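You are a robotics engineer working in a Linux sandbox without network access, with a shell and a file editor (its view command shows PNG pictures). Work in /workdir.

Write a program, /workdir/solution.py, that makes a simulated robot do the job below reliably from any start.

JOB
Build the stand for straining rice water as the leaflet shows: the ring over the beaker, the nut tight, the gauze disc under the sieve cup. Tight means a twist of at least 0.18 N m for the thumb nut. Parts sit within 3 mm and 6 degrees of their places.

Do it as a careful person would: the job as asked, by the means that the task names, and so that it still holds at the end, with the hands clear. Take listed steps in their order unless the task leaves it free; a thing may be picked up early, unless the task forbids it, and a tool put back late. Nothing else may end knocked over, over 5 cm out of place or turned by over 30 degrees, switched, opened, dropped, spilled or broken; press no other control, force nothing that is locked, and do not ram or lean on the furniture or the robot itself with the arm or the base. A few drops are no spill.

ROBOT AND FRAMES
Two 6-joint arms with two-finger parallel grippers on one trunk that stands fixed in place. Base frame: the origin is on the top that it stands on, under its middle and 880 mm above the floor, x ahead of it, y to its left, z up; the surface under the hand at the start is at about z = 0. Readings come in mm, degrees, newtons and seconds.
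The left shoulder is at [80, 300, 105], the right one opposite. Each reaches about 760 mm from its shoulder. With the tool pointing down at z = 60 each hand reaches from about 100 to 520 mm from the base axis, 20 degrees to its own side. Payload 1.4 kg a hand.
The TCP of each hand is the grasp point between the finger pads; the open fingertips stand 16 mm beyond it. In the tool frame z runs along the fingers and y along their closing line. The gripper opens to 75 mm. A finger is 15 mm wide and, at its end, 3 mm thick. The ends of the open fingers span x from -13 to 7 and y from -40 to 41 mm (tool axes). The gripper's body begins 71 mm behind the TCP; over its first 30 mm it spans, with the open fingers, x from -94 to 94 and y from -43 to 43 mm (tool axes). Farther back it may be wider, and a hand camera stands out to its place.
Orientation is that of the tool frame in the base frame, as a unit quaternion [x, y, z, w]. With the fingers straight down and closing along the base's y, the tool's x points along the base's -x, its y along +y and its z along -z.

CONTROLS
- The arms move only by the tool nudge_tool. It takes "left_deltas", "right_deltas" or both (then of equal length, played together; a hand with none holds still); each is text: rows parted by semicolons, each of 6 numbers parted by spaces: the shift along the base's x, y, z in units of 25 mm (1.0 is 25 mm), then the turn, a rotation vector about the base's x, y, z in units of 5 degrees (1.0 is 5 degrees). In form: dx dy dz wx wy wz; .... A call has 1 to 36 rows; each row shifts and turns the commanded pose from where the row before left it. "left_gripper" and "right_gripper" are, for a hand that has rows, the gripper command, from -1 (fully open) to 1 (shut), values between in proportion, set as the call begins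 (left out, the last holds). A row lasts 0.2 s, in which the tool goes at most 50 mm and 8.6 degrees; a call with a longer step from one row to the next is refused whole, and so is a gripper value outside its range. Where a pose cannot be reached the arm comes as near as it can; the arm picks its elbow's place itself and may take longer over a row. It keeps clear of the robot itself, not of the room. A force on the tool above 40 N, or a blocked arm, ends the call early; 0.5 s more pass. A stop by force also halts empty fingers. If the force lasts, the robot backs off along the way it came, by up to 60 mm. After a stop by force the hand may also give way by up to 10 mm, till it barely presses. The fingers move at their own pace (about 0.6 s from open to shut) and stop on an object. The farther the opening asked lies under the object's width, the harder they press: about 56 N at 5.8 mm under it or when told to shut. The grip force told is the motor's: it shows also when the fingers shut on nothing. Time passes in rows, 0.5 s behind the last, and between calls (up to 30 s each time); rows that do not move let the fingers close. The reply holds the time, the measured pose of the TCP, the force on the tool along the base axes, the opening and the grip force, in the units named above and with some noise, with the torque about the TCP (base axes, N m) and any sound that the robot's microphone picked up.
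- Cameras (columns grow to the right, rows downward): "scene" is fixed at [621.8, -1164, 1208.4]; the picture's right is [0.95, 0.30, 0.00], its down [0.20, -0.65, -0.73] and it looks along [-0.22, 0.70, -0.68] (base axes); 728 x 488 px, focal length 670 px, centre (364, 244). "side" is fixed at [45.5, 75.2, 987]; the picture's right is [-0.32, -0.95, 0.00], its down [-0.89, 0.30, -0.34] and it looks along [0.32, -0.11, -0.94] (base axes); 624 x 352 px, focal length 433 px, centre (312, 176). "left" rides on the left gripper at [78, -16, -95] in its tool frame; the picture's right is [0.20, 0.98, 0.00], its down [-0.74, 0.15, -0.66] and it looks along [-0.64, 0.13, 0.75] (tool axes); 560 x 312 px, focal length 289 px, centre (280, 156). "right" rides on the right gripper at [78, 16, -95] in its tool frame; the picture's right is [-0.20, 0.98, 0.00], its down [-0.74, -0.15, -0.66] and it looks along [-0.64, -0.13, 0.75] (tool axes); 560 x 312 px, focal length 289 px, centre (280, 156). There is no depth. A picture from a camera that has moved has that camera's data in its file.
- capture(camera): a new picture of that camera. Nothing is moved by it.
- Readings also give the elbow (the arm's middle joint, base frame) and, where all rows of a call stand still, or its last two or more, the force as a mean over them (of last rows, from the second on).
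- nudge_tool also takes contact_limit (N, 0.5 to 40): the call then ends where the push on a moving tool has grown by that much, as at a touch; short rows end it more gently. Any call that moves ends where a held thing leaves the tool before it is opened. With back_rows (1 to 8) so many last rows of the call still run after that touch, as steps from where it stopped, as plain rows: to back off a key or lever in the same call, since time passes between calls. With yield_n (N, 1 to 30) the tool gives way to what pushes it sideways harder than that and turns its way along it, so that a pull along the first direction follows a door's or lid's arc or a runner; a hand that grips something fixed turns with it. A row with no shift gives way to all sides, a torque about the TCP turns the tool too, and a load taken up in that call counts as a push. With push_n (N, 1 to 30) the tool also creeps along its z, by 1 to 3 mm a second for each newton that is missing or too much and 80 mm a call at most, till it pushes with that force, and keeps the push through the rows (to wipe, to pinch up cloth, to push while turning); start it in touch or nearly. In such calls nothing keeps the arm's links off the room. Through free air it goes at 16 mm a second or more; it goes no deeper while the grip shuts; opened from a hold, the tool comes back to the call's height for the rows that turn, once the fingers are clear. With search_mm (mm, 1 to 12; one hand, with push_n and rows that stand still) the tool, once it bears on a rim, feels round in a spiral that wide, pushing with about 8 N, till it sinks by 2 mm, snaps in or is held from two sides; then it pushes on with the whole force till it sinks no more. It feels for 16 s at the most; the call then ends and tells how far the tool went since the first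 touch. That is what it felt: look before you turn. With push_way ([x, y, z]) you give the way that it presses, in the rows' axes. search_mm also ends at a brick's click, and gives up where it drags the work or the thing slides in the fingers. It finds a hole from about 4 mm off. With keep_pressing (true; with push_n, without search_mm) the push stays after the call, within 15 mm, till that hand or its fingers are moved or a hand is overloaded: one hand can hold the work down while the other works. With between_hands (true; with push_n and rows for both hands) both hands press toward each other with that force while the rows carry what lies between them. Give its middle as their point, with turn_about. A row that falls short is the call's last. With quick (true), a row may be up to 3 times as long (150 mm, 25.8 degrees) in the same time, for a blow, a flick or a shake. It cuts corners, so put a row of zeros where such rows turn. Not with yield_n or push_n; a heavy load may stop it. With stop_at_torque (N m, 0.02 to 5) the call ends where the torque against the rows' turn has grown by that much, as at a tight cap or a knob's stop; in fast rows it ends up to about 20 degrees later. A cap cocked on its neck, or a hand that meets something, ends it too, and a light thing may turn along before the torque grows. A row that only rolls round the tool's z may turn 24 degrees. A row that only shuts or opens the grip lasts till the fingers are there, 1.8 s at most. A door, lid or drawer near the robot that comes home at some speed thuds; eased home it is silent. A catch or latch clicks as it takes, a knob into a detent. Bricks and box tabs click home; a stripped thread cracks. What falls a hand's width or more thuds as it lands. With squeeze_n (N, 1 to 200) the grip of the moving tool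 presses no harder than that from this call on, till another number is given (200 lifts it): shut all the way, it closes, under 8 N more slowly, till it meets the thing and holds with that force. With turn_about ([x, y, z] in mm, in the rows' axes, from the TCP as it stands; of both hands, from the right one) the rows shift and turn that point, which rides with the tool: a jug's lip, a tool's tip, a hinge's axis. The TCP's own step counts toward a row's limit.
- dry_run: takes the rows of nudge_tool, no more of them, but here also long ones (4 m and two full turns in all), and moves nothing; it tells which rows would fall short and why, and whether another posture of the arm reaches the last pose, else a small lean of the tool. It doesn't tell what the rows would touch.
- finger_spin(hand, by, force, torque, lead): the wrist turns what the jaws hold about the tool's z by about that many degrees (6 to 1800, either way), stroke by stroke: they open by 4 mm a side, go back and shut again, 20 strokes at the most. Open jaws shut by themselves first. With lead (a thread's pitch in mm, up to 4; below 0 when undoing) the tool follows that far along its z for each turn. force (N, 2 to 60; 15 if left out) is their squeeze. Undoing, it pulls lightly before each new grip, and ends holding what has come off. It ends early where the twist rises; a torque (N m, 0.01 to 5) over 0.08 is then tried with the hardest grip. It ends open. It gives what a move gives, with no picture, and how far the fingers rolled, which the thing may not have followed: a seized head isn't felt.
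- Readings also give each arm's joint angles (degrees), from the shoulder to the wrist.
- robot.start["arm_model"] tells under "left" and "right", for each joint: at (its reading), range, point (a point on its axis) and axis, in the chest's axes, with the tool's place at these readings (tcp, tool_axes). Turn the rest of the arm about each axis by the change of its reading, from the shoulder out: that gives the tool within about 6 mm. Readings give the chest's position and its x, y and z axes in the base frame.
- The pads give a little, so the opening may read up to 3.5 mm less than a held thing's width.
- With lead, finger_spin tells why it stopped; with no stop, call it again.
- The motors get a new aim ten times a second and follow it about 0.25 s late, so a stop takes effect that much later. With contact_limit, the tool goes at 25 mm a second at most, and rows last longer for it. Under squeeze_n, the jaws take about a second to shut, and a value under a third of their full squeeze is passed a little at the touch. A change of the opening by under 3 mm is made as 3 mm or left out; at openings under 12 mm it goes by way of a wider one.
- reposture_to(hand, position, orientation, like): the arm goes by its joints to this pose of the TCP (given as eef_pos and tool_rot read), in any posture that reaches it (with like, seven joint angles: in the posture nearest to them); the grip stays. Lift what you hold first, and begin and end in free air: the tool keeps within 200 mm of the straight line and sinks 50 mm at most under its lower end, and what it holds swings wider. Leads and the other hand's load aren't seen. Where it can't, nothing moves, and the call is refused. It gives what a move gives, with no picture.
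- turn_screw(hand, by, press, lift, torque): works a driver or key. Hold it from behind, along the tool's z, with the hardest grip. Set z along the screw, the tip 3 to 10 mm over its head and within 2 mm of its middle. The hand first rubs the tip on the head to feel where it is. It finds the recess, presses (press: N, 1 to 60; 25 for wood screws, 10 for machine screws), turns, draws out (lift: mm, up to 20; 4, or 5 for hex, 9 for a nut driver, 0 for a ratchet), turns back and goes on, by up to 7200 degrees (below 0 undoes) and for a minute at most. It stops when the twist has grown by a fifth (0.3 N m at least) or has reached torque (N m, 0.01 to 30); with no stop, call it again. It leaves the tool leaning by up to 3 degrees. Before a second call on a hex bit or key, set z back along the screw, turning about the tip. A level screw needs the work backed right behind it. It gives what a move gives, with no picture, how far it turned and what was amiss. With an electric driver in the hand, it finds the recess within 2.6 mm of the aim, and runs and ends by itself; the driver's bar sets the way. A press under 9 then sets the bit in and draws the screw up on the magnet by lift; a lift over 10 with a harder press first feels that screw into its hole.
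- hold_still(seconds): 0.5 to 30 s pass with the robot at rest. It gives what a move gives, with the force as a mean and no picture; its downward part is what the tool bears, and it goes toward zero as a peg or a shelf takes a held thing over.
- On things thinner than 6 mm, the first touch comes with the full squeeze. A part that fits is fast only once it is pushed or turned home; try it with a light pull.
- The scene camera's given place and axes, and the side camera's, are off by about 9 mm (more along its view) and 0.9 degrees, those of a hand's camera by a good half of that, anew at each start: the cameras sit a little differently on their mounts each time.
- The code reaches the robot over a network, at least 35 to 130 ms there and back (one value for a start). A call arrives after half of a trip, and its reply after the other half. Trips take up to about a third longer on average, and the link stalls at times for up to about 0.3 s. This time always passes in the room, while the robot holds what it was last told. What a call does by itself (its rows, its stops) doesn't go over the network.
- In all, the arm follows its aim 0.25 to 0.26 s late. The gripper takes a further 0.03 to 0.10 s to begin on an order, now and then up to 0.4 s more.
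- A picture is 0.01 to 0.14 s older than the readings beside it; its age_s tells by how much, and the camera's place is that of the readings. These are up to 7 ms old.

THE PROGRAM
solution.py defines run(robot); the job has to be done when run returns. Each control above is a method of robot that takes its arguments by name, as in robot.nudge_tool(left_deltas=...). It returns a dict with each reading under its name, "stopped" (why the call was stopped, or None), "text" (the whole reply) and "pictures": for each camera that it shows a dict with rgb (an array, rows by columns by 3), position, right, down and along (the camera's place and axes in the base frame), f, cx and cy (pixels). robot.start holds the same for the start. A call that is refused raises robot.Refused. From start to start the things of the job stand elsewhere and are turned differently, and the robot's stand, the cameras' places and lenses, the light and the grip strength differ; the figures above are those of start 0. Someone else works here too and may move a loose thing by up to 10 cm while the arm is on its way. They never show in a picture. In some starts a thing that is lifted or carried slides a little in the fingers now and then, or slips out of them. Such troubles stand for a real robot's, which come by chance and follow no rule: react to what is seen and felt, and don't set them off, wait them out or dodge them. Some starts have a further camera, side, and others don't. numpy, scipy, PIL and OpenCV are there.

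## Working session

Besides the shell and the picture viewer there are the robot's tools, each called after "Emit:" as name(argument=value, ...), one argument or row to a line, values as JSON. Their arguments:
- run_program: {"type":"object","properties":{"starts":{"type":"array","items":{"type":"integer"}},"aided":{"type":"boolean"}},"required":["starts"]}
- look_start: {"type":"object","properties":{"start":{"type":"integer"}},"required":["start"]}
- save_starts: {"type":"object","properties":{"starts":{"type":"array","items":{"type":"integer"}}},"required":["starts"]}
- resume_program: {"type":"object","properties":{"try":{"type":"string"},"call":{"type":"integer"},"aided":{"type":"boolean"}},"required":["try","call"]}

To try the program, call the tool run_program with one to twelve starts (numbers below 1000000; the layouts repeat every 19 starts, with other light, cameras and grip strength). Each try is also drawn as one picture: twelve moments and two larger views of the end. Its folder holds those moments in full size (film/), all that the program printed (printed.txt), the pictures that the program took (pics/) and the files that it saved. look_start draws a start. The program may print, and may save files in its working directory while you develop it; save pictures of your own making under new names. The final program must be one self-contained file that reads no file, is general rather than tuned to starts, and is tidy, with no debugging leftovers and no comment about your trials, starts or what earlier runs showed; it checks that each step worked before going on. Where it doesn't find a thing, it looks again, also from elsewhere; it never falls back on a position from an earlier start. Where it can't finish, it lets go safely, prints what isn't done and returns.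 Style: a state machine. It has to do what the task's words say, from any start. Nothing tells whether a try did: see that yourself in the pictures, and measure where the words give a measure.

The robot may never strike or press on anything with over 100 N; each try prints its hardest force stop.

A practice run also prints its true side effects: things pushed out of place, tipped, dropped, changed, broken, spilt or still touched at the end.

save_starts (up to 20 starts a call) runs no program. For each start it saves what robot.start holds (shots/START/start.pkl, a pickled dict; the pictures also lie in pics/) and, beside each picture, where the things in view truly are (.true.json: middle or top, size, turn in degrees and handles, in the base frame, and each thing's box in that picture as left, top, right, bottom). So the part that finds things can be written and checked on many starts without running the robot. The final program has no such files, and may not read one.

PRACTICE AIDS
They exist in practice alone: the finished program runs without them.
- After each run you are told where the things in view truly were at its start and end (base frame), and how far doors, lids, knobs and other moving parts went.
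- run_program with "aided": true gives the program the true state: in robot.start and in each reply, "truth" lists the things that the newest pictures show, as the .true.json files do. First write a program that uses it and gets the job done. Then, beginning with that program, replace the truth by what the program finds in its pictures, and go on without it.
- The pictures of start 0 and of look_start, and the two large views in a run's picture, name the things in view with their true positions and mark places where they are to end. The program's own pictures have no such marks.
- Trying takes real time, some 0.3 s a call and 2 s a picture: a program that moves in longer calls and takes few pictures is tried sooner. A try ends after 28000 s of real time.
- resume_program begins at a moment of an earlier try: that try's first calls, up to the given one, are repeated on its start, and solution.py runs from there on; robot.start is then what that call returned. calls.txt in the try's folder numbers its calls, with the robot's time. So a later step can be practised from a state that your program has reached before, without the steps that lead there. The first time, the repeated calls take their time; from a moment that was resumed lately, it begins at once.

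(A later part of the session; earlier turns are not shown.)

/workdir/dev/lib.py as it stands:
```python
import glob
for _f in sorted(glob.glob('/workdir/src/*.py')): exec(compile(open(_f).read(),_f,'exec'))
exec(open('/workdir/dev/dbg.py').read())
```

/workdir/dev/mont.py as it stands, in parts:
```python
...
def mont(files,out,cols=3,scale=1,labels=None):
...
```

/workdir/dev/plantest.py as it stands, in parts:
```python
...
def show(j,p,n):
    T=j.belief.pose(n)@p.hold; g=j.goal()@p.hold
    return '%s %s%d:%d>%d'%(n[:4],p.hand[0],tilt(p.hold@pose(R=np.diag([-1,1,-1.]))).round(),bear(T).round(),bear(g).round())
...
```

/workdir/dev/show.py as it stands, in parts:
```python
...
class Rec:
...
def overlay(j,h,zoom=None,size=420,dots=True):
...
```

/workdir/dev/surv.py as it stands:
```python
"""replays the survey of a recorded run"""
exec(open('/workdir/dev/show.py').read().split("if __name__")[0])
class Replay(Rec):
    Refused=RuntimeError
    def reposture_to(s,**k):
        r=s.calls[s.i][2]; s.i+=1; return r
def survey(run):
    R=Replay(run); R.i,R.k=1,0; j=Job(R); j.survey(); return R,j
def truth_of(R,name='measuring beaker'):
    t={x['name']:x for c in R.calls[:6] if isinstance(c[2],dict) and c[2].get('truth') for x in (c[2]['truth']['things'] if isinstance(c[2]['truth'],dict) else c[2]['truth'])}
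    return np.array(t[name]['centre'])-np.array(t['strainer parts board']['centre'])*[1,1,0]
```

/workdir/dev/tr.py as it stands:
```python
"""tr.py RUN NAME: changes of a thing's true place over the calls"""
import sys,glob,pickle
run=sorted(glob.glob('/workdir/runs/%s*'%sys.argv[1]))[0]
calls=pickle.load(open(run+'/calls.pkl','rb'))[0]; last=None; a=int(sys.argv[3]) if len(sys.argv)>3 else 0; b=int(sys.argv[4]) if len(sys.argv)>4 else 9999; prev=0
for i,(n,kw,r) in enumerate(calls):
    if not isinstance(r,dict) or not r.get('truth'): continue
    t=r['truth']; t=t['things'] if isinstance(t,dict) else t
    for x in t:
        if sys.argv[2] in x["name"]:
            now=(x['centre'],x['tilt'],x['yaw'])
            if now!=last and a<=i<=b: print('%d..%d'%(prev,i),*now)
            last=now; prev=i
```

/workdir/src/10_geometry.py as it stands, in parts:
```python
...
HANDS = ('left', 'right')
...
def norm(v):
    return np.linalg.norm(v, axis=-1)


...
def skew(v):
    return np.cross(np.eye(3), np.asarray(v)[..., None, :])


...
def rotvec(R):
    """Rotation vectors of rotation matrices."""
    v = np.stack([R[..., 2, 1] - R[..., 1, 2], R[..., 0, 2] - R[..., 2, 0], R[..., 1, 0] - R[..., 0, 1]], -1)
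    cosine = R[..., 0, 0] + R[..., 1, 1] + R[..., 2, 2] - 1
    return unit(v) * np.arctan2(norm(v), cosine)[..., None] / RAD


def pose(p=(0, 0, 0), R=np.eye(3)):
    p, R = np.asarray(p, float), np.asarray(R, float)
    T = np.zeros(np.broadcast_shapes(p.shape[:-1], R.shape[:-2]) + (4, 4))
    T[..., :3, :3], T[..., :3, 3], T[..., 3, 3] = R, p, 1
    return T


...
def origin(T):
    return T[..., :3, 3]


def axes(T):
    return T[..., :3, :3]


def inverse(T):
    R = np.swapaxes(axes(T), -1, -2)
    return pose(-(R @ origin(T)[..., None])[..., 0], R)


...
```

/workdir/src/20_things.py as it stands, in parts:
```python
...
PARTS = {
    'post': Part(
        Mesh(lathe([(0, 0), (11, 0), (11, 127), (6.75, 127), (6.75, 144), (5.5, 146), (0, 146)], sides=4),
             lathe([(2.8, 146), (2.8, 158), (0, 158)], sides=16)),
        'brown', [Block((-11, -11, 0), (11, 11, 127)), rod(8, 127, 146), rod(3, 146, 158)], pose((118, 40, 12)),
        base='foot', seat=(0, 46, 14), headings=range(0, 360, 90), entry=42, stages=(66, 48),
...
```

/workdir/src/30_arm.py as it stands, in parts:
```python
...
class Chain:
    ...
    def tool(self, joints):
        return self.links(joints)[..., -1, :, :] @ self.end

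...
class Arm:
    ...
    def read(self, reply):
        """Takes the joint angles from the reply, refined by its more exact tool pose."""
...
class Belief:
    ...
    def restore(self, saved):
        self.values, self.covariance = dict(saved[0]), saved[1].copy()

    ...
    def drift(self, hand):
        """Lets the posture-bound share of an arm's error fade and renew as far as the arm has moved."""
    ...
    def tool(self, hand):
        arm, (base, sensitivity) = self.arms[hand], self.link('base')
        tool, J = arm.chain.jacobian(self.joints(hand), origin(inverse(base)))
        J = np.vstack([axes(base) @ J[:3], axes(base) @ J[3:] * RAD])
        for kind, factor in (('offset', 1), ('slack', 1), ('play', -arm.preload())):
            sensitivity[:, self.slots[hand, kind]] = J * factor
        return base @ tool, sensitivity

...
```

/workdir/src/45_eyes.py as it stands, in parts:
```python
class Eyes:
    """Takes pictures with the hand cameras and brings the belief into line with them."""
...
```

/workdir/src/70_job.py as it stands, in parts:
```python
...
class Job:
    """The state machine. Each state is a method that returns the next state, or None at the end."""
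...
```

```bash
cd /workdir && cat src/45_eyes.py
```

```text
class Eyes:
    """Takes pictures with the hand cameras and brings the belief into line with them."""

    def __init__(self, robot, arms, belief):
        self.robot, self.arms, self.belief = robot, arms, belief
        self.gains = {hand: np.ones(3) for hand in HANDS}
        self.views = {}
        self.loose = set(PARTS)

    def capture(self, hand):
        view = View(self.robot.capture(camera=hand)['pictures'][hand], self.gains[hand])
        self.belief.drift(hand)
        self.views[hand] = view
        return view

    def meshes(self, clear=False):
        """All that hides other things, by name, with its pose; if asked, also what only veils them."""
        found = {name: [(thing.mesh, self.belief.pose(name))] for name, thing in THINGS.items()
                 if name in self.belief and (clear or thing.lines is None)}
        for hand, arm in self.arms.items():
            tool = self.belief.pose(hand)
            found[hand] = [(finger_mesh(round(arm.width)), tool), (PALM, tool)]
        return found

    def measure(self, hands, names, spacing):
        """For each camera and body: outline points, and their sensitivity to the belief's variables."""
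        meshes = self.meshes()
        bodies = sum(meshes.values(), [])
        traces = []
        for hand in hands:
            view = self.views[hand]
            view.pose, camera = self.belief.camera(hand)
            for name in names:
                T, body = self.belief.body(name)
                thing = THINGS.get(name) or Thing(meshes[name][0][0], 'dark', [])
                if not view.may_show(thing.mesh, T):
                    continue
                eye = place(inverse(T), origin(view.pose))
                edges = [(*thing.mesh.outline(eye), thing.colour if thing.lines is None else 'clear')]
                if thing.lines is not None:
                    starts, ends = thing.lines[:, thing.facing(eye)]
                    edges.append((starts, ends, np.zeros(len(starts), bool), thing.colour))
                span = thing.mesh.radius * view.focal / norm(thing.mesh.centre - eye)
                for starts, ends, outer, colour in edges:
                    step = spacing * np.clip(span / 50, .5, 1.5) * (1.5 if colour == 'clear' else 1)
                    points, pixels, normals, outer = view.trace(place(T, starts), place(T, ends), outer, bodies, step)
                    if len(points):
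                        slopes = view.slopes(points, normals) @ (body - camera)
                        traces.append((view, (pixels, normals, outer, colour), slopes))
        return traces

    def fit(self, hands, names, most=48):
        """Iterated Kalman update from the outlines of the named bodies; gives how well they match, from 0 to 1."""
        belief = self.belief
        spreads, directions = np.linalg.eigh(belief.covariance)
        root = directions * np.sqrt(np.maximum(spreads, 0))
        total, reach, rounds = np.zeros(belief.size), None, 2
        while rounds:
            traces = self.measure(hands, names, 4 if reach and reach < 10 else 7)
            if sum(len(slopes) for _, _, slopes in traces) < 8:
                return 0
            slopes = np.vstack([slopes for _, _, slopes in traces]) @ root
            reach = reach or int(np.clip(3.5 * np.percentile(norm(slopes), 90), 4, most))
            offsets, weights = map(np.vstack, zip(*[view.matches(*trace, reach) for view, trace, _ in traces]))
            strengths, basis = np.linalg.eigh(slopes.T @ slopes)
            basis = basis[:, strengths > min(.1, strengths[-1] / 2)]
            scales = np.maximum(reach * np.array([.27, .18, .13, .09, .06]), .8)
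            step, information = robust_fit(slopes @ basis, offsets, weights, -total @ basis,
                                           1 if reach <= 4 else min(reach ** 2 // 5 + 5, 300), scales)
            total += basis @ step
            belief.shift(root @ basis @ step)
            rounds -= reach <= 4
            reach = max(reach // 3, 4)
        shrink = root @ basis
        belief.covariance = belief.covariance - shrink @ (np.eye(len(step)) - np.linalg.inv(information)) @ shrink.T
        misses = offsets - (slopes @ basis @ step)[:, None]
        return (weights * np.exp(-.5 * misses ** 2)).max(1).mean()

    def agreement(self, hands, name, least=.2):
        """Share of the visible surface of a part that shows its colour; None where too little of it is in view."""
        part, T = PARTS[name], self.belief.pose(name)
        points = place(T, part.mesh.samples if part.lines is None else part.lines[0])
        others = sum((bodies for other, bodies in self.meshes(True).items() if other != name), [])
        shares = []
        for hand in hands:
            view = self.views[hand]
            view.pose = self.belief.camera(hand)[0]
            pixels, tint = view.pixels(points), view.tint(part.colour)
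            visible = view.holds(pixels) & (view.depths(others, pixels) > view.local(points)[:, 2] - 1)
            share = view.sample(tint, pixels[None])[0]
            if part.lines is not None:
                visible &= part.facing(place(inverse(T), origin(view.pose)), 0)
                share -= view.sample(tint, view.pixels(points + np.outer([-5, 5], T[:3, 2])[:, None])).mean(0)
            shares += list(share[visible])
        return np.mean(shares) if len(shares) > least * len(points) / (1 if part.lines is None else 2) else None

    def set_balance(self, hand):
        """Takes out the camera's colour cast, by the colour of the board."""
        view = self.views[hand]
        view.pose = self.belief.camera(hand)[0]
        points = grid(range(-140, 141, 10), range(-200, 201, 10), [BOARD_TOP])
        pixels = view.pixels(points)
        free = view.holds(pixels) & (view.depths(sum(self.meshes().values(), []), pixels) > view.local(points)[:, 2] - 1)
        if free.sum() > 100:
            colours = view.sample(view.raw, pixels[None])[0][free] + 1
            self.gains[hand] = np.clip(BOARD_COLOUR / np.median(colours / colours[:, 1:2], 0), .8, 1.25)
            view.balance(self.gains[hand])

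    def find_board(self, hand):
        """Finds the board by the colours of its top, the foot and the cone, in the newest picture of a camera."""
        view, belief = self.views[hand], self.belief
        belief.reset('base', pose(), np.zeros(6))
        view.pose = belief.camera(hand)[0]
        boards = grid(range(220, 520, 12), range(-200, 220, 12), [0], range(-30, 31, 10))
        boards = yawed(boards[:, 3], boards[:, :3])
        patches = [('slate', .5, grid((-135, -70, 70, 135), (-195, -90, 90, 195), [BOARD_TOP])),
                   ('slate', -.5, grid((-175, 175), (-140, 0, 140), [0])),
                   ('crimson', 1, place(FIXTURES['foot'].home, FIXTURES['foot'].mesh.samples[:32])),
                   ('green', .5, place(PARTS['cone'].home, PARTS['cone'].mesh.samples[:16])),
                   ('brown', .3, place(PARTS['post'].home, PARTS['post'].mesh.samples[:16]))]
        scores = 0
        for colour, weight, points in patches:
            pixels = view.pixels(place(boards, points))
            scores += weight * (view.sample(view.tint(colour), pixels) * view.holds(pixels)).mean(1)
        belief.reset('base', inverse(boards[np.argmax(scores)]), [25, 25, 2, .1, .1, 4])
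        return scores.max() > .5 and self.fit([hand], list(FIXTURES), 60) > .3

    def guesses(self, hands, name, near):
        """For each way that a loose part can lie, the poses at which its colour is best matched."""
        part, meshes = PARTS[name], self.meshes()
        spots = grid(np.arange(-300, 180, 4), np.arange(-280, 300, 4), [0])
        spots = spots if near is None else spots[norm(spots[:, :2] - near[:2]) < 130]
        spots[:, 2] = BOARD_TOP * over_board(spots)
        spots[FIXTURES['foot'].bulk[0].distance(place(inverse(FIXTURES['foot'].home), spots)) <= 0, 2] += 14
        maps, likely = [], np.zeros(len(spots), bool)
        for hand in hands:
            view = self.views[hand]
            view.pose = self.belief.camera(hand)[0]
            coarse = grid(range(2, view.size[1], 4), range(2, view.size[0], 4))[:, ::-1]
            depth, tint = np.full(len(coarse), 9999.), view.tint(part.colour)
            for other, bodies in meshes.items():
                if other not in (name, 'board'):
                    depths = view.depths(bodies, coarse)
                    depth = np.minimum(depth, depths)
                    if other in HANDS or THINGS[other].colour == part.colour:
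                        tint = tint * (1 - cv2.dilate(view.enlarge(np.isfinite(depths)), np.ones((5, 5))))
            if part.lines is not None:
                tint = cv2.GaussianBlur(cv2.dilate(tint, np.ones((3, 3))), (0, 0), 1)
            maps.append((view, tint, view.enlarge(depth)))
            pixels = view.pixels(spots + np.outer([min(part.mesh.centre[2], 20), part.mesh.centre[2] * 1.6], Z)[:, None])
            haze = cv2.blur(tint, (int(part.mesh.radius),) * 2)
            likely |= (view.holds(pixels, -15) & (view.sample(haze, pixels) > .06)).any(0)
        spots, guesses = spots[likely], []
        for lie, height in part.rests if len(spots) else ():
            found = []
            for yaw in BEARINGS if part.turnable(lie) else [0]:
                T = yawed(yaw) @ pose((0, 0, height), lie)
                T[:2, 3] -= place(T, part.mesh.centre)[:2]
                inner = place(T, part.mesh.samples[:48] if part.lines is None else part.lines[0][::3])
                ways = unit(circle(1, 0))
                halo = ways * ((place(T, part.mesh.corners) @ ways.T).max(0) + 9)[:, None] + Z * inner[:, 2].mean()
                scores = self.coverage(maps, spots, inner) - .6 * self.coverage(maps, spots, halo)
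                for _ in range(1 if part.turnable(lie) else 4):
                    best = np.argmax(scores)
                    found.append((scores[best], pose(spots[best]) @ T))
                    scores[norm(spots - spots[best]) < (25 if part.lines is None else 7)] = -1
            found.sort(key=lambda guess: -guess[0])
            guesses += [T for score, T in found[:4 if part.mesh.radius > 30 else 24] if score > max(.1, found[0][0] / 2)]
        return guesses

    @staticmethod
    def coverage(maps, spots, points):
        hits, seen = 0, len(points) / 4
        points = spots[:, None] + points
        for view, tint, depth in maps:
            pixels = view.pixels(points)
            visible = view.holds(pixels) & (view.sample(depth, pixels) > view.local(points)[..., 2] - 10)
            hits, seen = hits + (view.sample(tint, pixels) * visible).sum(1), seen + visible.sum(1)
        return hits / seen

    def rate(self, hands, name):
        """Fits a part and tells how sure that is; from 1 on it counts as seen."""
        match, share = self.fit(hands, [name]), self.agreement(hands, name)
        least = {'pale': (.3, .25), 'line': (.245, .25), 'gold': (.3, .3)}.get(PARTS[name].colour, (.33, .5))
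        return 0 if share is None else min(match / least[0], 1.5 * share / least[1]) * min(share / least[1], 1)

    def adopt(self, hands, name, trials, least=1):
        """Tries poses for a part, each with a spread and a favour, and keeps the one that explains most, if any fits."""
        belief, top = self.belief, 0
        before = best = belief.save()
        for T, spread, favour in trials:
            belief.restore(before)
            belief.reset(name, T, spread)
            rating = self.rate(hands, name)
            if rating > max(least / favour, 1):
                length = sum(len(slopes) for _, _, slopes in self.measure(hands, [name], 4))
                score = rating * length ** .6 * favour * (1 if tilt(T) < 45 else .87)
                if score > top:
                    top, best = score, belief.save()
        belief.restore(best)
        return best is not before

    def search(self, hands, name, near=None, hints=(), least=1):
        """Looks for a part all over the newest pictures, or near a point."""
        part = PARTS[name]
        trials = [(T, [3, 3, 6, 6, 6, 8], 1.1) for T in hints]
        trials += [(part.home, [1.5, 1.5, .5, 1, 1, 3], 1.3)] * (part.home is not None)
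        for rank, T in enumerate(self.guesses(hands, name, near)):
            trials.append((T, [4, 4, .4, .4, .4, 8], 1))
            if hints and rank < 3:
                trials.append((raised(T, 4), [4, 4, 4, 12, 12, 8], .8))
            middle = place(T, part.mesh.centre)
            if tilt(T) < 45 and over_board(middle, part.mesh.radius) and not over_board(middle, -15):
                outward = np.sign(middle) * np.eye(3)[np.argmax(abs(middle[:2]) - BOARD_HALF)]
                leaning = pose((*origin(T)[:2], BOARD_TOP), turn(15 * np.cross(Z, outward)) @ axes(T))
                trials.append((leaning, [6, 6, 5, 8, 8, 8], .9))
        found = self.adopt(hands, name, trials, least)
        if found and name == 'cup':
            self.find_handle(hands)
        return found

    def doubt(self, hands, name):
        """Tries whether a part is better explained by lying in another way."""
        before, T = self.belief.save(), self.belief.pose(name)
        self.search(hands, name, origin(T), [T], 1.25)
        if tilt(inverse(T) @ self.belief.pose(name)) < 10:
            self.belief.restore(before)

    def find_handle(self, hands):
        """Turns the cup's model where its handle fits the yellow round the cup clearly better another way."""
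        T, angles = self.belief.pose('cup'), np.arange(0, 360, 4)
        points = place(T @ yawed(angles), grid(range(48, 82, 8), (-5, 5), [29])).reshape(-1, 3)
        others, votes = sum((bodies for name, bodies in self.meshes().items() if name != 'cup'), []), 0
        for hand in hands:
            view = self.views[hand]
            view.pose = self.belief.camera(hand)[0]
            pixels = view.pixels(points)
            free = view.holds(pixels) & (view.depths(others, pixels) > view.local(points)[:, 2])
            free &= np.isinf(view.depths([(CUP_BODY, T)], pixels))
            votes += (free * (2 * view.sample(view.tint('yellow'), pixels[None])[0] - 1)).reshape(len(angles), -1).mean(1)
        if votes.max() > votes[0] + .55:
            self.belief.values['cup'] = self.belief.values['cup'] @ yawed(angles[np.argmax(votes)])
            self.belief.widen('cup', 4 * np.r_[0, 0, 0, self.belief.values['cup'][:3, 2]])

    def track(self, hands, name, spreads):
        """Follows a known part, trying ever wider spreads; the belief changes only where it is seen."""
        belief, top = self.belief, .75
        before = best = belief.save()
        for spread in spreads:
            belief.restore(before)
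            belief.widen(name, spread)
            rating = self.rate(hands, name)
            if rating > top:
                top, best = rating * 1.15, belief.save()
            if rating > 1.3:
                break
        belief.restore(best)
        return best is not before

    def register(self, hand):
        """Fits a camera to all that stands free; where that goes badly, it tries with more doubt of the arm."""
        belief = self.belief
        names = [name for name in THINGS if name in belief and name not in belief.holders]
        before = belief.save()
        match = self.fit([hand], names)
        if match < .4:
            first = belief.save()
            belief.restore(before)
            belief.widen((hand, 'offset'), [.7, .5, .7, 1, 1, 1])
            if self.fit([hand], names, 60) < max(match + .1, .33):
                belief.restore(first)

    def look(self, hands, focus=None):
        """Takes pictures and updates the cameras and the parts.

        Tells whether the part in focus is seen, or None if its place is hidden.
        """
        belief = self.belief
        free = [name for name in PARTS if name in belief and name in self.loose and name not in belief.holders]
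        for name in free:
            belief.widen(name, [.2, .2, .05, .05, .05, .3])
        for hand in hands:
            self.capture(hand)
            self.register(hand)
        for name in free:
            share = self.agreement(hands, name, .6)
            if name != focus and share is not None and share < .1:
                self.search(hands, name, origin(belief.pose(name)), least=1.4)
        if 'cup' in belief and (self.agreement(hands, 'cup') or 0) > .5:
            self.find_handle(hands)
        if focus not in belief or self.agreement(hands, focus) is None:
            return None
        if focus in belief.holders:
            return self.track(hands, focus, ([.4, .4, .4, .7, .7, .7], [3, 1, 3, 3, 8, 3], [8, 2, 8, 6, 20, 6]))
        return self.track(hands, focus, ([.7, .7, .2, .3, .3, 1], [3, 3, 2, 3, 3, 5])) or self.search(hands, focus)
```

```bash
cd /workdir && python3 dev/show.py 024_start11 7 10 15 18 && python3 dev/tr.py 024_start11 'square post' 0 30; python3 dev/tr.py 024_start11 'thumb nut' 0 30; python3 dev/tr.py 024_start11 'strainer parts board' 0 300; sed -n 1,22p runs/024_start11/calls.txt | cut -c1-150
```

```text
0..0 [503.0, 135.0, 91.0] 0 -90.0
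8..9 [507.0, 131.0, 91.0] 4 -90.0
11..12 [503.0, 146.0, 91.0] 10 -90.0
26..27 [503.0, 146.0, 91.0] 9 -90.0
27..28 [502.0, 146.0, 127.0] 9 -90.0
29..30 [501.0, 146.0, 127.0] 9 -90.0
0..0 [493.0, 86.0, 20.0] 0 21.0
0..0 [385.0, 95.0, 35.0] 0 -90.0
1 1.3 s reposture_to
2 2.6 s reposture_to
3 2.8 s capture
4 3.0 s capture
5 19.9 s nudge_tool
6 25.1 s nudge_tool
7 25.2 s capture
8 28.4 s reposture_to
9 35.0 s nudge_tool
10 35.1 s capture
11 38.5 s reposture_to
12 43.8 s nudge_tool
13 45.9 s reposture_to
14 49.5 s nudge_tool
15 49.6 s capture
16 53.1 s reposture_to
17 57.1 s nudge_tool
18 57.2 s capture
19 59.5 s nudge_tool
20 60.6 s nudge_tool
21 61.4 s reposture_to
22 63.4 s nudge_tool
```

View /workdir/v/a.png

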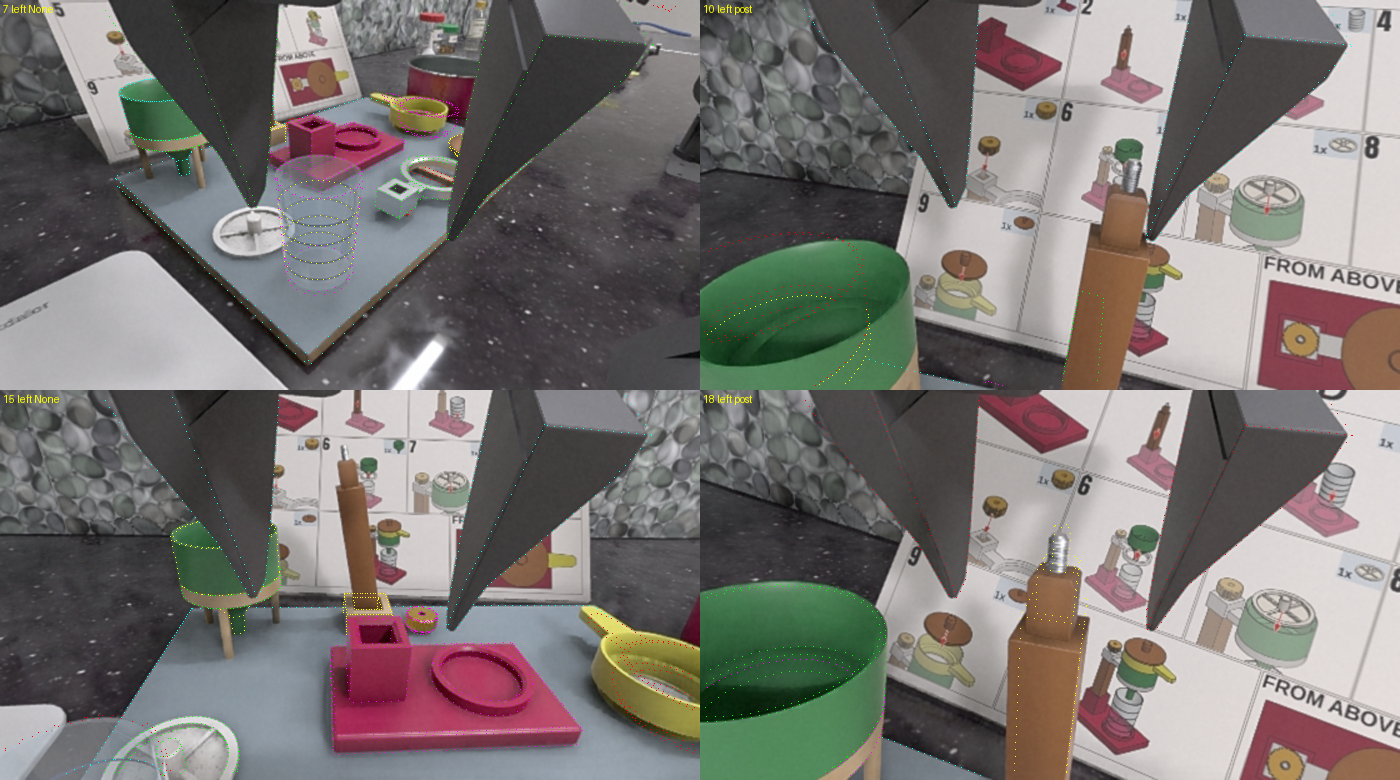

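```bash
cd /workdir && cat > dev/unc.py <<'EOF'
"""unc.py RUN...: per look, predicted sd of the tool before it and how far the look moved the tool"""
exec(open('/workdir/dev/show.py').read().split("if __name__")[0])
np.set_printoptions(precision=1,suppress=True,linewidth=200)
for run in sys.argv[1:]:
  for d in sorted(glob.glob('/workdir/runs/%s*'%run)):
    R=Rec(d); j=Job(R); print(d[-11:],end=': ')
    for n in R.snaps:
        if 'after' not in n: continue
        for h in HANDS: vars(j.arms[h]).update(n['arms'][h])
        j.belief.holders=dict(n['holders'])
        for h in n['hands']:
            j.belief.seen_at=dict(n['seen_at']); j.belief.restore(n['saved']); j.belief.drift(h)
            T,S=j.belief.tool(h); p=origin(T); J=S[:3]-skew(p)@S[3:]; sd=np.sqrt(np.linalg.eigvalsh(J@j.belief.covariance@J.T))[-1]
            j.belief.restore(n['after']); m=origin(j.belief.pose(h))-p
            if norm(m)>6 or sd>5: print('%d%s sd%.0f mv%.0f'%(n['call'],h[0],sd,norm(m)),end=' | ')
    print(); print('   final',j.belief.values['left','offset'],j.belief.values['right','offset'])
EOF
python3 dev/unc.py 021 023 024
```

```text
/021_start1: 7l sd6 mv9 | 163r sd3 mv7 | 
   final [ 1.   1.  -0.6 -3.4 -0.4 -1.6] [-2.   0.1  0.9 -1.4 -0.2  5.3]
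021_start18: 7r sd6 mv6 | 11l sd5 mv4 | 
   final [ 0.3 -0.   0.8 -1.7  1.4  1.7] [-0.3 -0.2  0.6 -1.3 -0.6  1.5]
/021_start2: 
   final [-0.3  0.2  0.2  0.7 -0.2 -2.7] [-0.1  0.4  0.3  0.7 -0.1  1.1]
/021_start4: 9l sd5 mv2 | 
   final [-0.6  0.   0.2  3.8  3.8  1.9] [ 1.4  1.1 -1.3  1.   0.1  0.4]
023_start16: 7l sd6 mv3 | 
   final [ 0.1  0.3 -0.5  1.1 -0.2  0.4] [-0.5 -0.2  0.3  0.9 -0.4 -0.8]
023_start18: 7r sd5 mv20 | 
   final [ 0.6  0.2  0.3 -1.4  1.7  2. ] [-0.4  0.1  0.4 -1.  -0.4  1.2]
/023_start2: 
   final [-0.4  0.5  0.1  0.9 -0.3 -2.9] [-0.1  0.5  0.3  0.8 -0.2  1.2]
/023_start4: 9l sd5 mv1 | 
   final [-0.8  0.5  0.1  4.1  3.2  1.7] [ 1.6  0.8 -0.9  0.9 -0.   0.4]
024_start11: 7l sd2 mv11 | 10l sd6 mv6 | 15l sd2 mv15 | 18l sd3 mv9 | 44r sd2 mv6 | 75r sd3 mv8 | 85l sd2 mv7 | 99r sd2 mv14 | 99l sd2 mv15 | 
   final [-3.6  0.5  0.   2.   1.6 -1.9] [ 1.8  3.4 -4.6 -1.7 -0.1 -3.8]
/024_start3: 7l sd6 mv7 | 57r sd3 mv6 | 
   final [ 0.2  0.4  0.   1.4  0.4 -4.5] [ 0.7  0.7 -0.3  1.5  2.3 -0.3]
/024_start4: 9l sd5 mv2 | 57r sd3 mv6 | 
   final [-0.9  0.4  0.8  3.6  3.3  1.8] [ 1.7  0.5 -0.2  0.3 -0.1  0.8]
/024_start5: 61r sd3 mv8 | 
   final [ 0.4  0.4  0.2 -1.7  1.8  0.4] [-0.3  1.  -0.  -0.8 -0.   0.9]
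/024_start7: 7r sd5 mv20 | 
   final [ 0.9  0.7 -0.1  1.   0.9  0.7] [-1.   0.   0.8  1.8 -0.4 -4. ]
/024_start9: 17r sd3 mv8 | 
   final [-0.3  0.5  0.3  0.3 -1.7 -3.3] [-0.2  0.8 -0.2  1.4  0.3 -1. ]
```

```bash
cd /workdir && cat > dev/sv.py <<'EOF'
exec(open('/workdir/dev/surv.py').read())
np.set_printoptions(precision=1,suppress=True,linewidth=200)
old=Eyes.fit
def fit(s,h,n,*a):
    r=old(s,h,n,*a)
    if n[0] not in PARTS: 
        b=s.belief; B=inverse(b.values['base']); print(h,n[0],'%.2f'%r,origin(B),rotvec(axes(B)),b.values['left','offset'],b.values['right','offset'])
    return r
Eyes.fit=fit
R,j=survey(sys.argv[1])
mont([overlay(j,h) for h in HANDS],'/workdir/v/a.png',2,1,list(HANDS))
EOF
python3 dev/sv.py 024_start11; cat dev/survall.py
```

```text
['left'] board 0.50 [406.1 112.1  -0.1] [-0.  -0.   7.2] [-0.4  0.4  0.3  0.8  2.7  3.9] [0. 0. 0. 0. 0. 0.]
['right'] board 0.19 [403.1 108.5  -0.1] [-0.   0.   5.8] [-0.3  0.4  0.3  0.8  2.5  2.7] [ 0.1 -0.4 -1.  -2.2  1.4 -2.3]
['left'] left 0.54 [398.  113.6  -0.2] [-0.   0.   6.5] [-0.2  0.6  0.3  0.5  2.8  3.4] [ 0.5 -0.4 -1.  -2.2  1.2 -2.6]
['right'] right 0.44 [398.6 111.4   0.2] [-0.   0.   6.6] [0.2 0.9 0.  0.5 2.8 3.8] [ 1.   0.2  0.  -3.8  1.6 -2.3]
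exec(open('/workdir/dev/surv.py').read())
np.set_printoptions(precision=0,suppress=True,linewidth=200)
TN={'post': 'square post', 'cone': 'filter cone', 'lid': 'sieve lid', 'nut': 'thumb nut', 'disc': 'gauze disc', 'ring': 'ring arm', 'cup': 'sieve cup', 'beaker': 'measuring beaker'}
for run in sum((sorted(glob.glob('/workdir/runs/%s_*'%a)) for a in sys.argv[1:]),[]):
    R,j=survey(run); out=[]
    for n in PARTS:
        try: t=truth_of(R,TN[n])
        except KeyError: continue
        if n not in j.belief: out.append(n+' missing'); continue
        e=place(j.belief.pose(n),PARTS[n].mesh.centre)-t
        if norm(e)>4: out.append('%s %s'%(n,e))
    print(os.path.basename(run),out)
```

View /workdir/v/a.png

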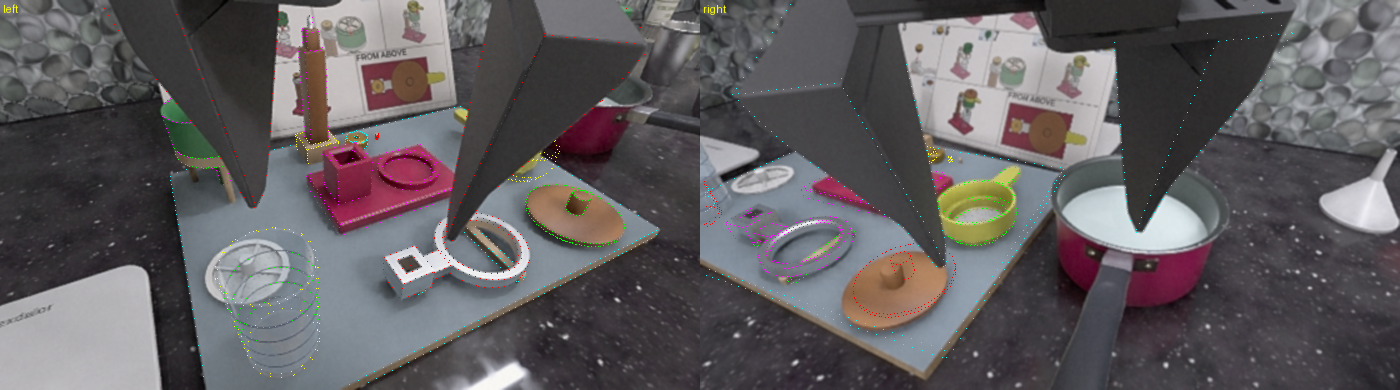

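```bash
cd /workdir && ./L 024_start4 0 10 190 | cut -c1-190; ./L 024_start4 196 232 190 | head -50; python3 dev/show.py 024_start4 202 205 208 212
```

```text
 0 == survey ['post'] t=0.0
 4 search post True [117.7 39.4 12 0 0.1 -0.1] TRUE [118 40 91] t0 y-90.0 err [-0.2 -0.6 0] t0 | post=0.47(1.4) post=0.48(1.5) post=0.16(0.5) post=0.17(0.5) post=0.13(0.4) post=0.13(0.4)
 4 search beaker False | beak=0.19(0.0) beak=0.13(0.0) beak=0.12(0.0) beak=0.13(0.2)
 4 search ring True [-100.3 49.5 20.1 -0.2 -0.1 0] TRUE [-100 0 30] t0 y-90.0 err [-0.4 0.1 0.3] t0 | ring=0.40(1.3) ring=0.10(0.3) ring=0.08(0.3) ring=0.09(0.3) ring=0.23(0.8)
 4 search nut True [147.2 -99.8 11.9 0 0 0.1] TRUE [148 -99 20] t0 y-168.0 err [-0.8 -0.8 -0.1] t0 | nut=0.34(1.1) nut=0.43(1.4) nut=0.38(1.3) nut=0.48(1.6) nut=0.31(1.0) nut=0.05(0.2)
 4 search cone True [104.9 154.8 14.1 0.1 0 -0.1] TRUE [105 155 60] t0 y-90.0 err [-0.1 -0.3 0.1] t0 | cone=0.71(2.1) cone=0.08(0.3) cone=0.13(0.4) cone=0.05(0.2) cone=0.08(0.2)
 4 search disc True [-3.1 154.6 12 0 -0.1 0] TRUE [-3 155 21] t0 y-90.0 err [-0.1 -0.4 0] t0 | disc=0.60(2.0) disc=0.13(0.4) disc=0.19(0.6) disc=0.09(0.3)
 4 search cup True [8.6 -152.4 12.1 0 0 1.4] TRUE [30 -152 29] t0 y0.0 err [0.7 0.2 0.1] t0 | cup=0.52(1.6) cup=0.53(1.6) cup=0.56(1.7) cup=0.59(1.8)
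 4 search lid True [-116 -146.7 12.3 0.1 0 0.8] TRUE [-116 -146 28] t0 y-54.0 err [0 -0.7 -0.2] t0 | lid=0.63(1.9) lid=0.10(0.3) lid=0.06(0.2) lid=0.06(0.2) lid=0.11(0.3)
 4 == seek ['post'] t=2.5
 4 route r 2 to [-155 -299 200] [-2 -27 107 81 83 -21]
 5 route l 2 to [-176 228 147] [26 -27 119 75 82 -32]
 7 look l None None | fix=0.55
 7 search beaker True [-188.5 108.2 25.8 123.9 2.7 -128] TRUE [-230 105 27] t88 y101.0 err [-1 1.3 0.2] t88 | beak=0.11(0.0) beak=0.09(0.0) beak=0.45(1.8) beak=0.31(1.3) beak=0.15(0.0) beak=
 7 == choose ['post'] t=22.0
 7 plan left pitch 35 bearing 0 > 0 
 7 == approach ['post'] t=22.0
 7 route l 3 to [106 40 150] [35 33 59 58 110 31]
 9 look l post True at [118.1 39.8 12.2 -0.4 0 0.1] TRUE [118 40 91] t0 y-90.0 err [0.1 0.3 0.2] t0 | fix=0.42 post=0.46(1.4)
 9 search post True [118.4 40.9 11.9 -0.2 0.2 4.8] TRUE [118 40 91] t0 y-90.0 err [0.7 1.3 -0.1] t0 | post=0.25(0.8) post=0.19(0.6) post=0.37(1.1) post=0.41(1.3) post=0.05(0.1) post=0.13(0.4
 9 == grasp ['post'] t=30.0
196 look rl ring True at [20.6 45.2 153.1 1.8 0.1 0.1] TRUE [20 -5 162] t2 y-90.0 err [0.7 0.4 -0.4] t2 | fix=0.47 fix=0.57 ring=0.52(1.7)
196 DONE ring [0.3 0.1 1.3 0.8] TRUE [20 -5 162] t2 y-90.0 err [0.7 0.4 -0.4] t2
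196 == advance ['ring'] t=316.5
196 route l 3 to [-139 297 197] [-2 -27 107 81 83 -21]
198 route r 2 to [-157 -303 198] [-2 -27 107 81 83 -21]
200 == choose ['ring'] t=327.8
200 plan right pitch 20 bearing 33 > 30 STOP [-100 120 12 0 0 0]
200 == approach ['nut'] t=327.8
200 route r 3 to [139 -105 73] [24 47 50 63 86 -10]
203 search nut False [148.4 -98.5 12 0.2 -0.2 2.8] TRUE [66 -105 20] t0 y-168.0 err [82.4 6.5 0] t0 | nut=0.08(0.1) nut=0.10(0.0) nut=0.07(0.0) nut=0.04(0.0) nut=0.09(0.1) nut=0.02(0.0)
203 look r nut False at [148.4 -98.5 12 0.2 -0.2 2.8] TRUE [66 -105 20] t0 y-168.0 err [82.4 6.5 0] t0 | 
203 == choose ['nut'] t=338.8
203 == seek ['nut'] t=338.8
203 route r 3 to [-157 -303 198] [-2 -27 107 81 83 -21]
205 route r 2 to [-112 -14 263] [59 5 70 73 105 23]
208 look r None None | fix=0.51
208 search nut True [126.4 31 25.8 -99.5 43.3 99.5] TRUE [66 -105 20] t0 y-168.0 err [55 141.9 5.8] t90 | nut=0.29(1.0) nut=0.18(0.6) nut=0.20(0.7) nut=0.21(0.7) nut=0.32(1.1) nut=0.16(0.0)
208 == choose ['nut'] t=358.6
208 == recover ['nut'] t=358.6
208 == seek ['nut'] t=358.6
208 route r 2 to [-83 -101 144] [40 6 93 69 81 -35]
211 look r None None | fix=0.50
211 search nut True [66.7 -104.7 12 0 0 0.5] TRUE [66 -105 20] t0 y-168.0 err [0.7 0.3 0] t0 | nut=0.38(1.3) nut=0.37(1.2) nut=0.44(1.5) nut=0.39(1.3) nut=0.42(1.4) nut=0.39(1.3)
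211 == choose ['nut'] t=368.2
211 plan right pitch 35 bearing 16 > 31 
211 == approach ['nut'] t=368.2
211 route r 4 to [49 -110 70] [30 13 107 26 97 11]
214 look r nut True at [66.5 -104.4 12.2 0 0 -0.8] TRUE [66 -105 20] t0 y-168.0 err [0.5 0.6 0.2] t0 | fix=0.41 nut=0.56(1.9)
214 search nut True [65 -104.9 13 -0.3 0.1 -0.9] TRUE [66 -105 20] t0 y-168.0 err [-1 0.2 1] t0 | nut=0.20(0.7) nut=0.11(0.4) nut=0.10(0.3) nut=0.09(0.3) nut=0.28(0.9) nut=0.13(0.4)
214 == grasp ['nut'] t=380.2
216 jaws r (48,) 48.1
218 line r off [-4 0.3 -4.9 -0.4 0.7 0] F [-0.1 0.2 1.3] w 48.1
219 trim True 1 [-1.2 0 -1.9 -0.2 -0.1 0.1]
220 look r nut True at [66.2 -104.3 12.2 -0.1 0 -0.4] TRUE [66 -105 20] t0 y-168.0 err [0.2 0.7 0.2] t0 | fix=0.31 fix=0.32 nut=0.46(1.5)
221 line r off [-2.1 -0.7 -2.6 0 0.5 0.2] F [-1.2 -0.2 0.6] w 48.1
223 trim True 2 [-1.1 -0.5 -1.7 0 0.2 0.2]
224 jaws r (0, 30) 27.4
224 == lift ['nut'] t=394.9
225 line r off [-1.5 -2.1 -4.4 -0.4 0.7 -0.1] F [0.1 -0.5 -1.8] w 27.4
226 look r nut True misfit [43.1 -150.9 -140.6 -1.2 0.2 -16.2] slip [-1.9 -0.2 -0.9 0.4 -0.5 0.1] TRUE [64 -106 40] t1 y-168.0 err [-0.1 -0.2 0.4] t1 | fix=0.30 fix=0.30 nut=0.45(1.5)
226 == carry ['nut'] t=397.0
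226 plan right pitch 35 bearing 15 > 31 
226 route r 4 to [14 41 223] [48 32 43 71 97 13]
229 route l 2 to [-129 167 290] [32 -19 83 82 83 -9]
231 == align ['nut'] t=421.6
```

View /workdir/v/a.png

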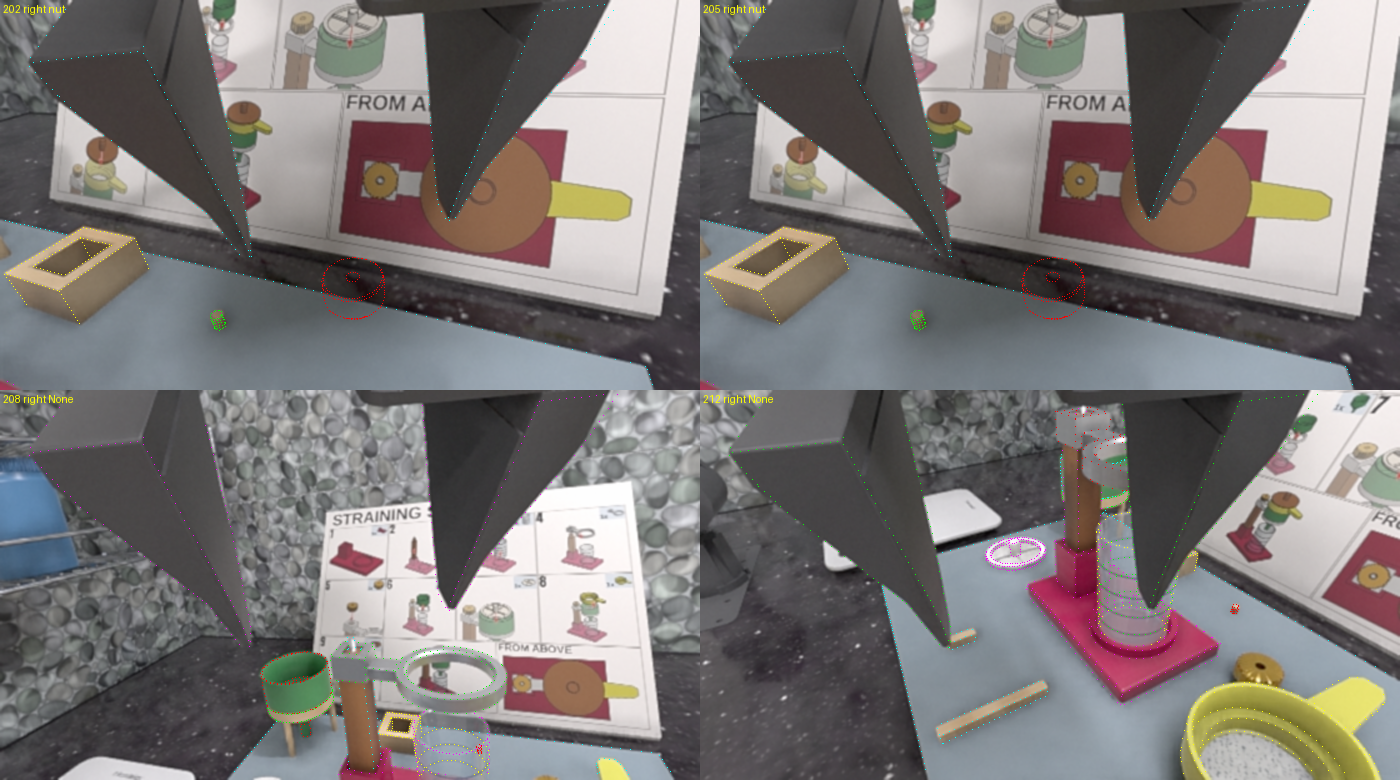

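```bash
cd /workdir && cat src/10_geometry.py | sed -n 1,110p
```

```text
"""Builds the stand for straining rice water.

Lengths are in mm, angles in degrees. All planning is done in the frame of the parts board. A Kalman filter
fits outline models to the hand cameras' pictures and so tracks the parts and the errors of the arms. A state
machine takes the parts in the leaflet's order, and checks each step before it goes on.
"""
import contextlib
import functools
import itertools
from dataclasses import dataclass, replace

import cv2
import numpy as np
from scipy.spatial.transform import Rotation

RAD = np.pi / 180
HANDS = ('left', 'right')
OTHER = {'left': 'right', 'right': 'left'}
X, Y, Z = np.eye(3)


class Setback(Exception):
    """A step did not work; the state machine decides how to go on."""


class NoWay(Setback):
    """An arm has not got to its goal, for want of a free way."""


class Resistance(Setback):
    """A turn ended early because the twist against it rose."""


# ---------------------------------------------------------------------------------------------------- geometry

def norm(v):
    return np.linalg.norm(v, axis=-1)


def unit(v):
    return v / np.maximum(norm(v), 1e-12)[..., None]


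def ramp(value, zero, one):
    return np.clip((value - zero) / (one - zero), 0, 1)


def skew(v):
    return np.cross(np.eye(3), np.asarray(v)[..., None, :])


def turn(w):
    """Rotation matrices of rotation vectors."""
    w = np.asarray(w, float)
    angle, K = norm(w)[..., None, None] * RAD, skew(unit(w))
    return np.eye(3) + np.sin(angle) * K + (1 - np.cos(angle)) * (K @ K)


def rotvec(R):
    """Rotation vectors of rotation matrices."""
    v = np.stack([R[..., 2, 1] - R[..., 1, 2], R[..., 0, 2] - R[..., 2, 0], R[..., 1, 0] - R[..., 0, 1]], -1)
    cosine = R[..., 0, 0] + R[..., 1, 1] + R[..., 2, 2] - 1
    return unit(v) * np.arctan2(norm(v), cosine)[..., None] / RAD


def pose(p=(0, 0, 0), R=np.eye(3)):
    p, R = np.asarray(p, float), np.asarray(R, float)
    T = np.zeros(np.broadcast_shapes(p.shape[:-1], R.shape[:-2]) + (4, 4))
    T[..., :3, :3], T[..., :3, 3], T[..., 3, 3] = R, p, 1
    return T


def yawed(angle, p=(0, 0, 0)):
    return pose(p, turn(np.multiply.outer(angle, Z)))


def raised(T, height):
    return pose(Z * height) @ T


def origin(T):
    return T[..., :3, 3]


def axes(T):
    return T[..., :3, :3]


def inverse(T):
    R = np.swapaxes(axes(T), -1, -2)
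    return pose(-(R @ origin(T)[..., None])[..., 0], R)


def place(T, points):
    """Carries one point or a list of points by each of the poses T."""
    points = np.asarray(points, float)
    if points.ndim == 1:
        return axes(T) @ points + origin(T)
    return points @ np.swapaxes(axes(T), -1, -2) + origin(T)[..., None, :]


def moved(T, step):
    """Shifts T and turns it about its own origin, both along the outer axes."""
    return pose(origin(T) + step[..., :3], turn(step[..., 3:]) @ axes(T))


def gap(A, B):
    """The step that moves A to B."""
    return np.concatenate([origin(B) - origin(A), rotvec(axes(B) @ np.swapaxes(axes(A), -1, -2))], -1)
```

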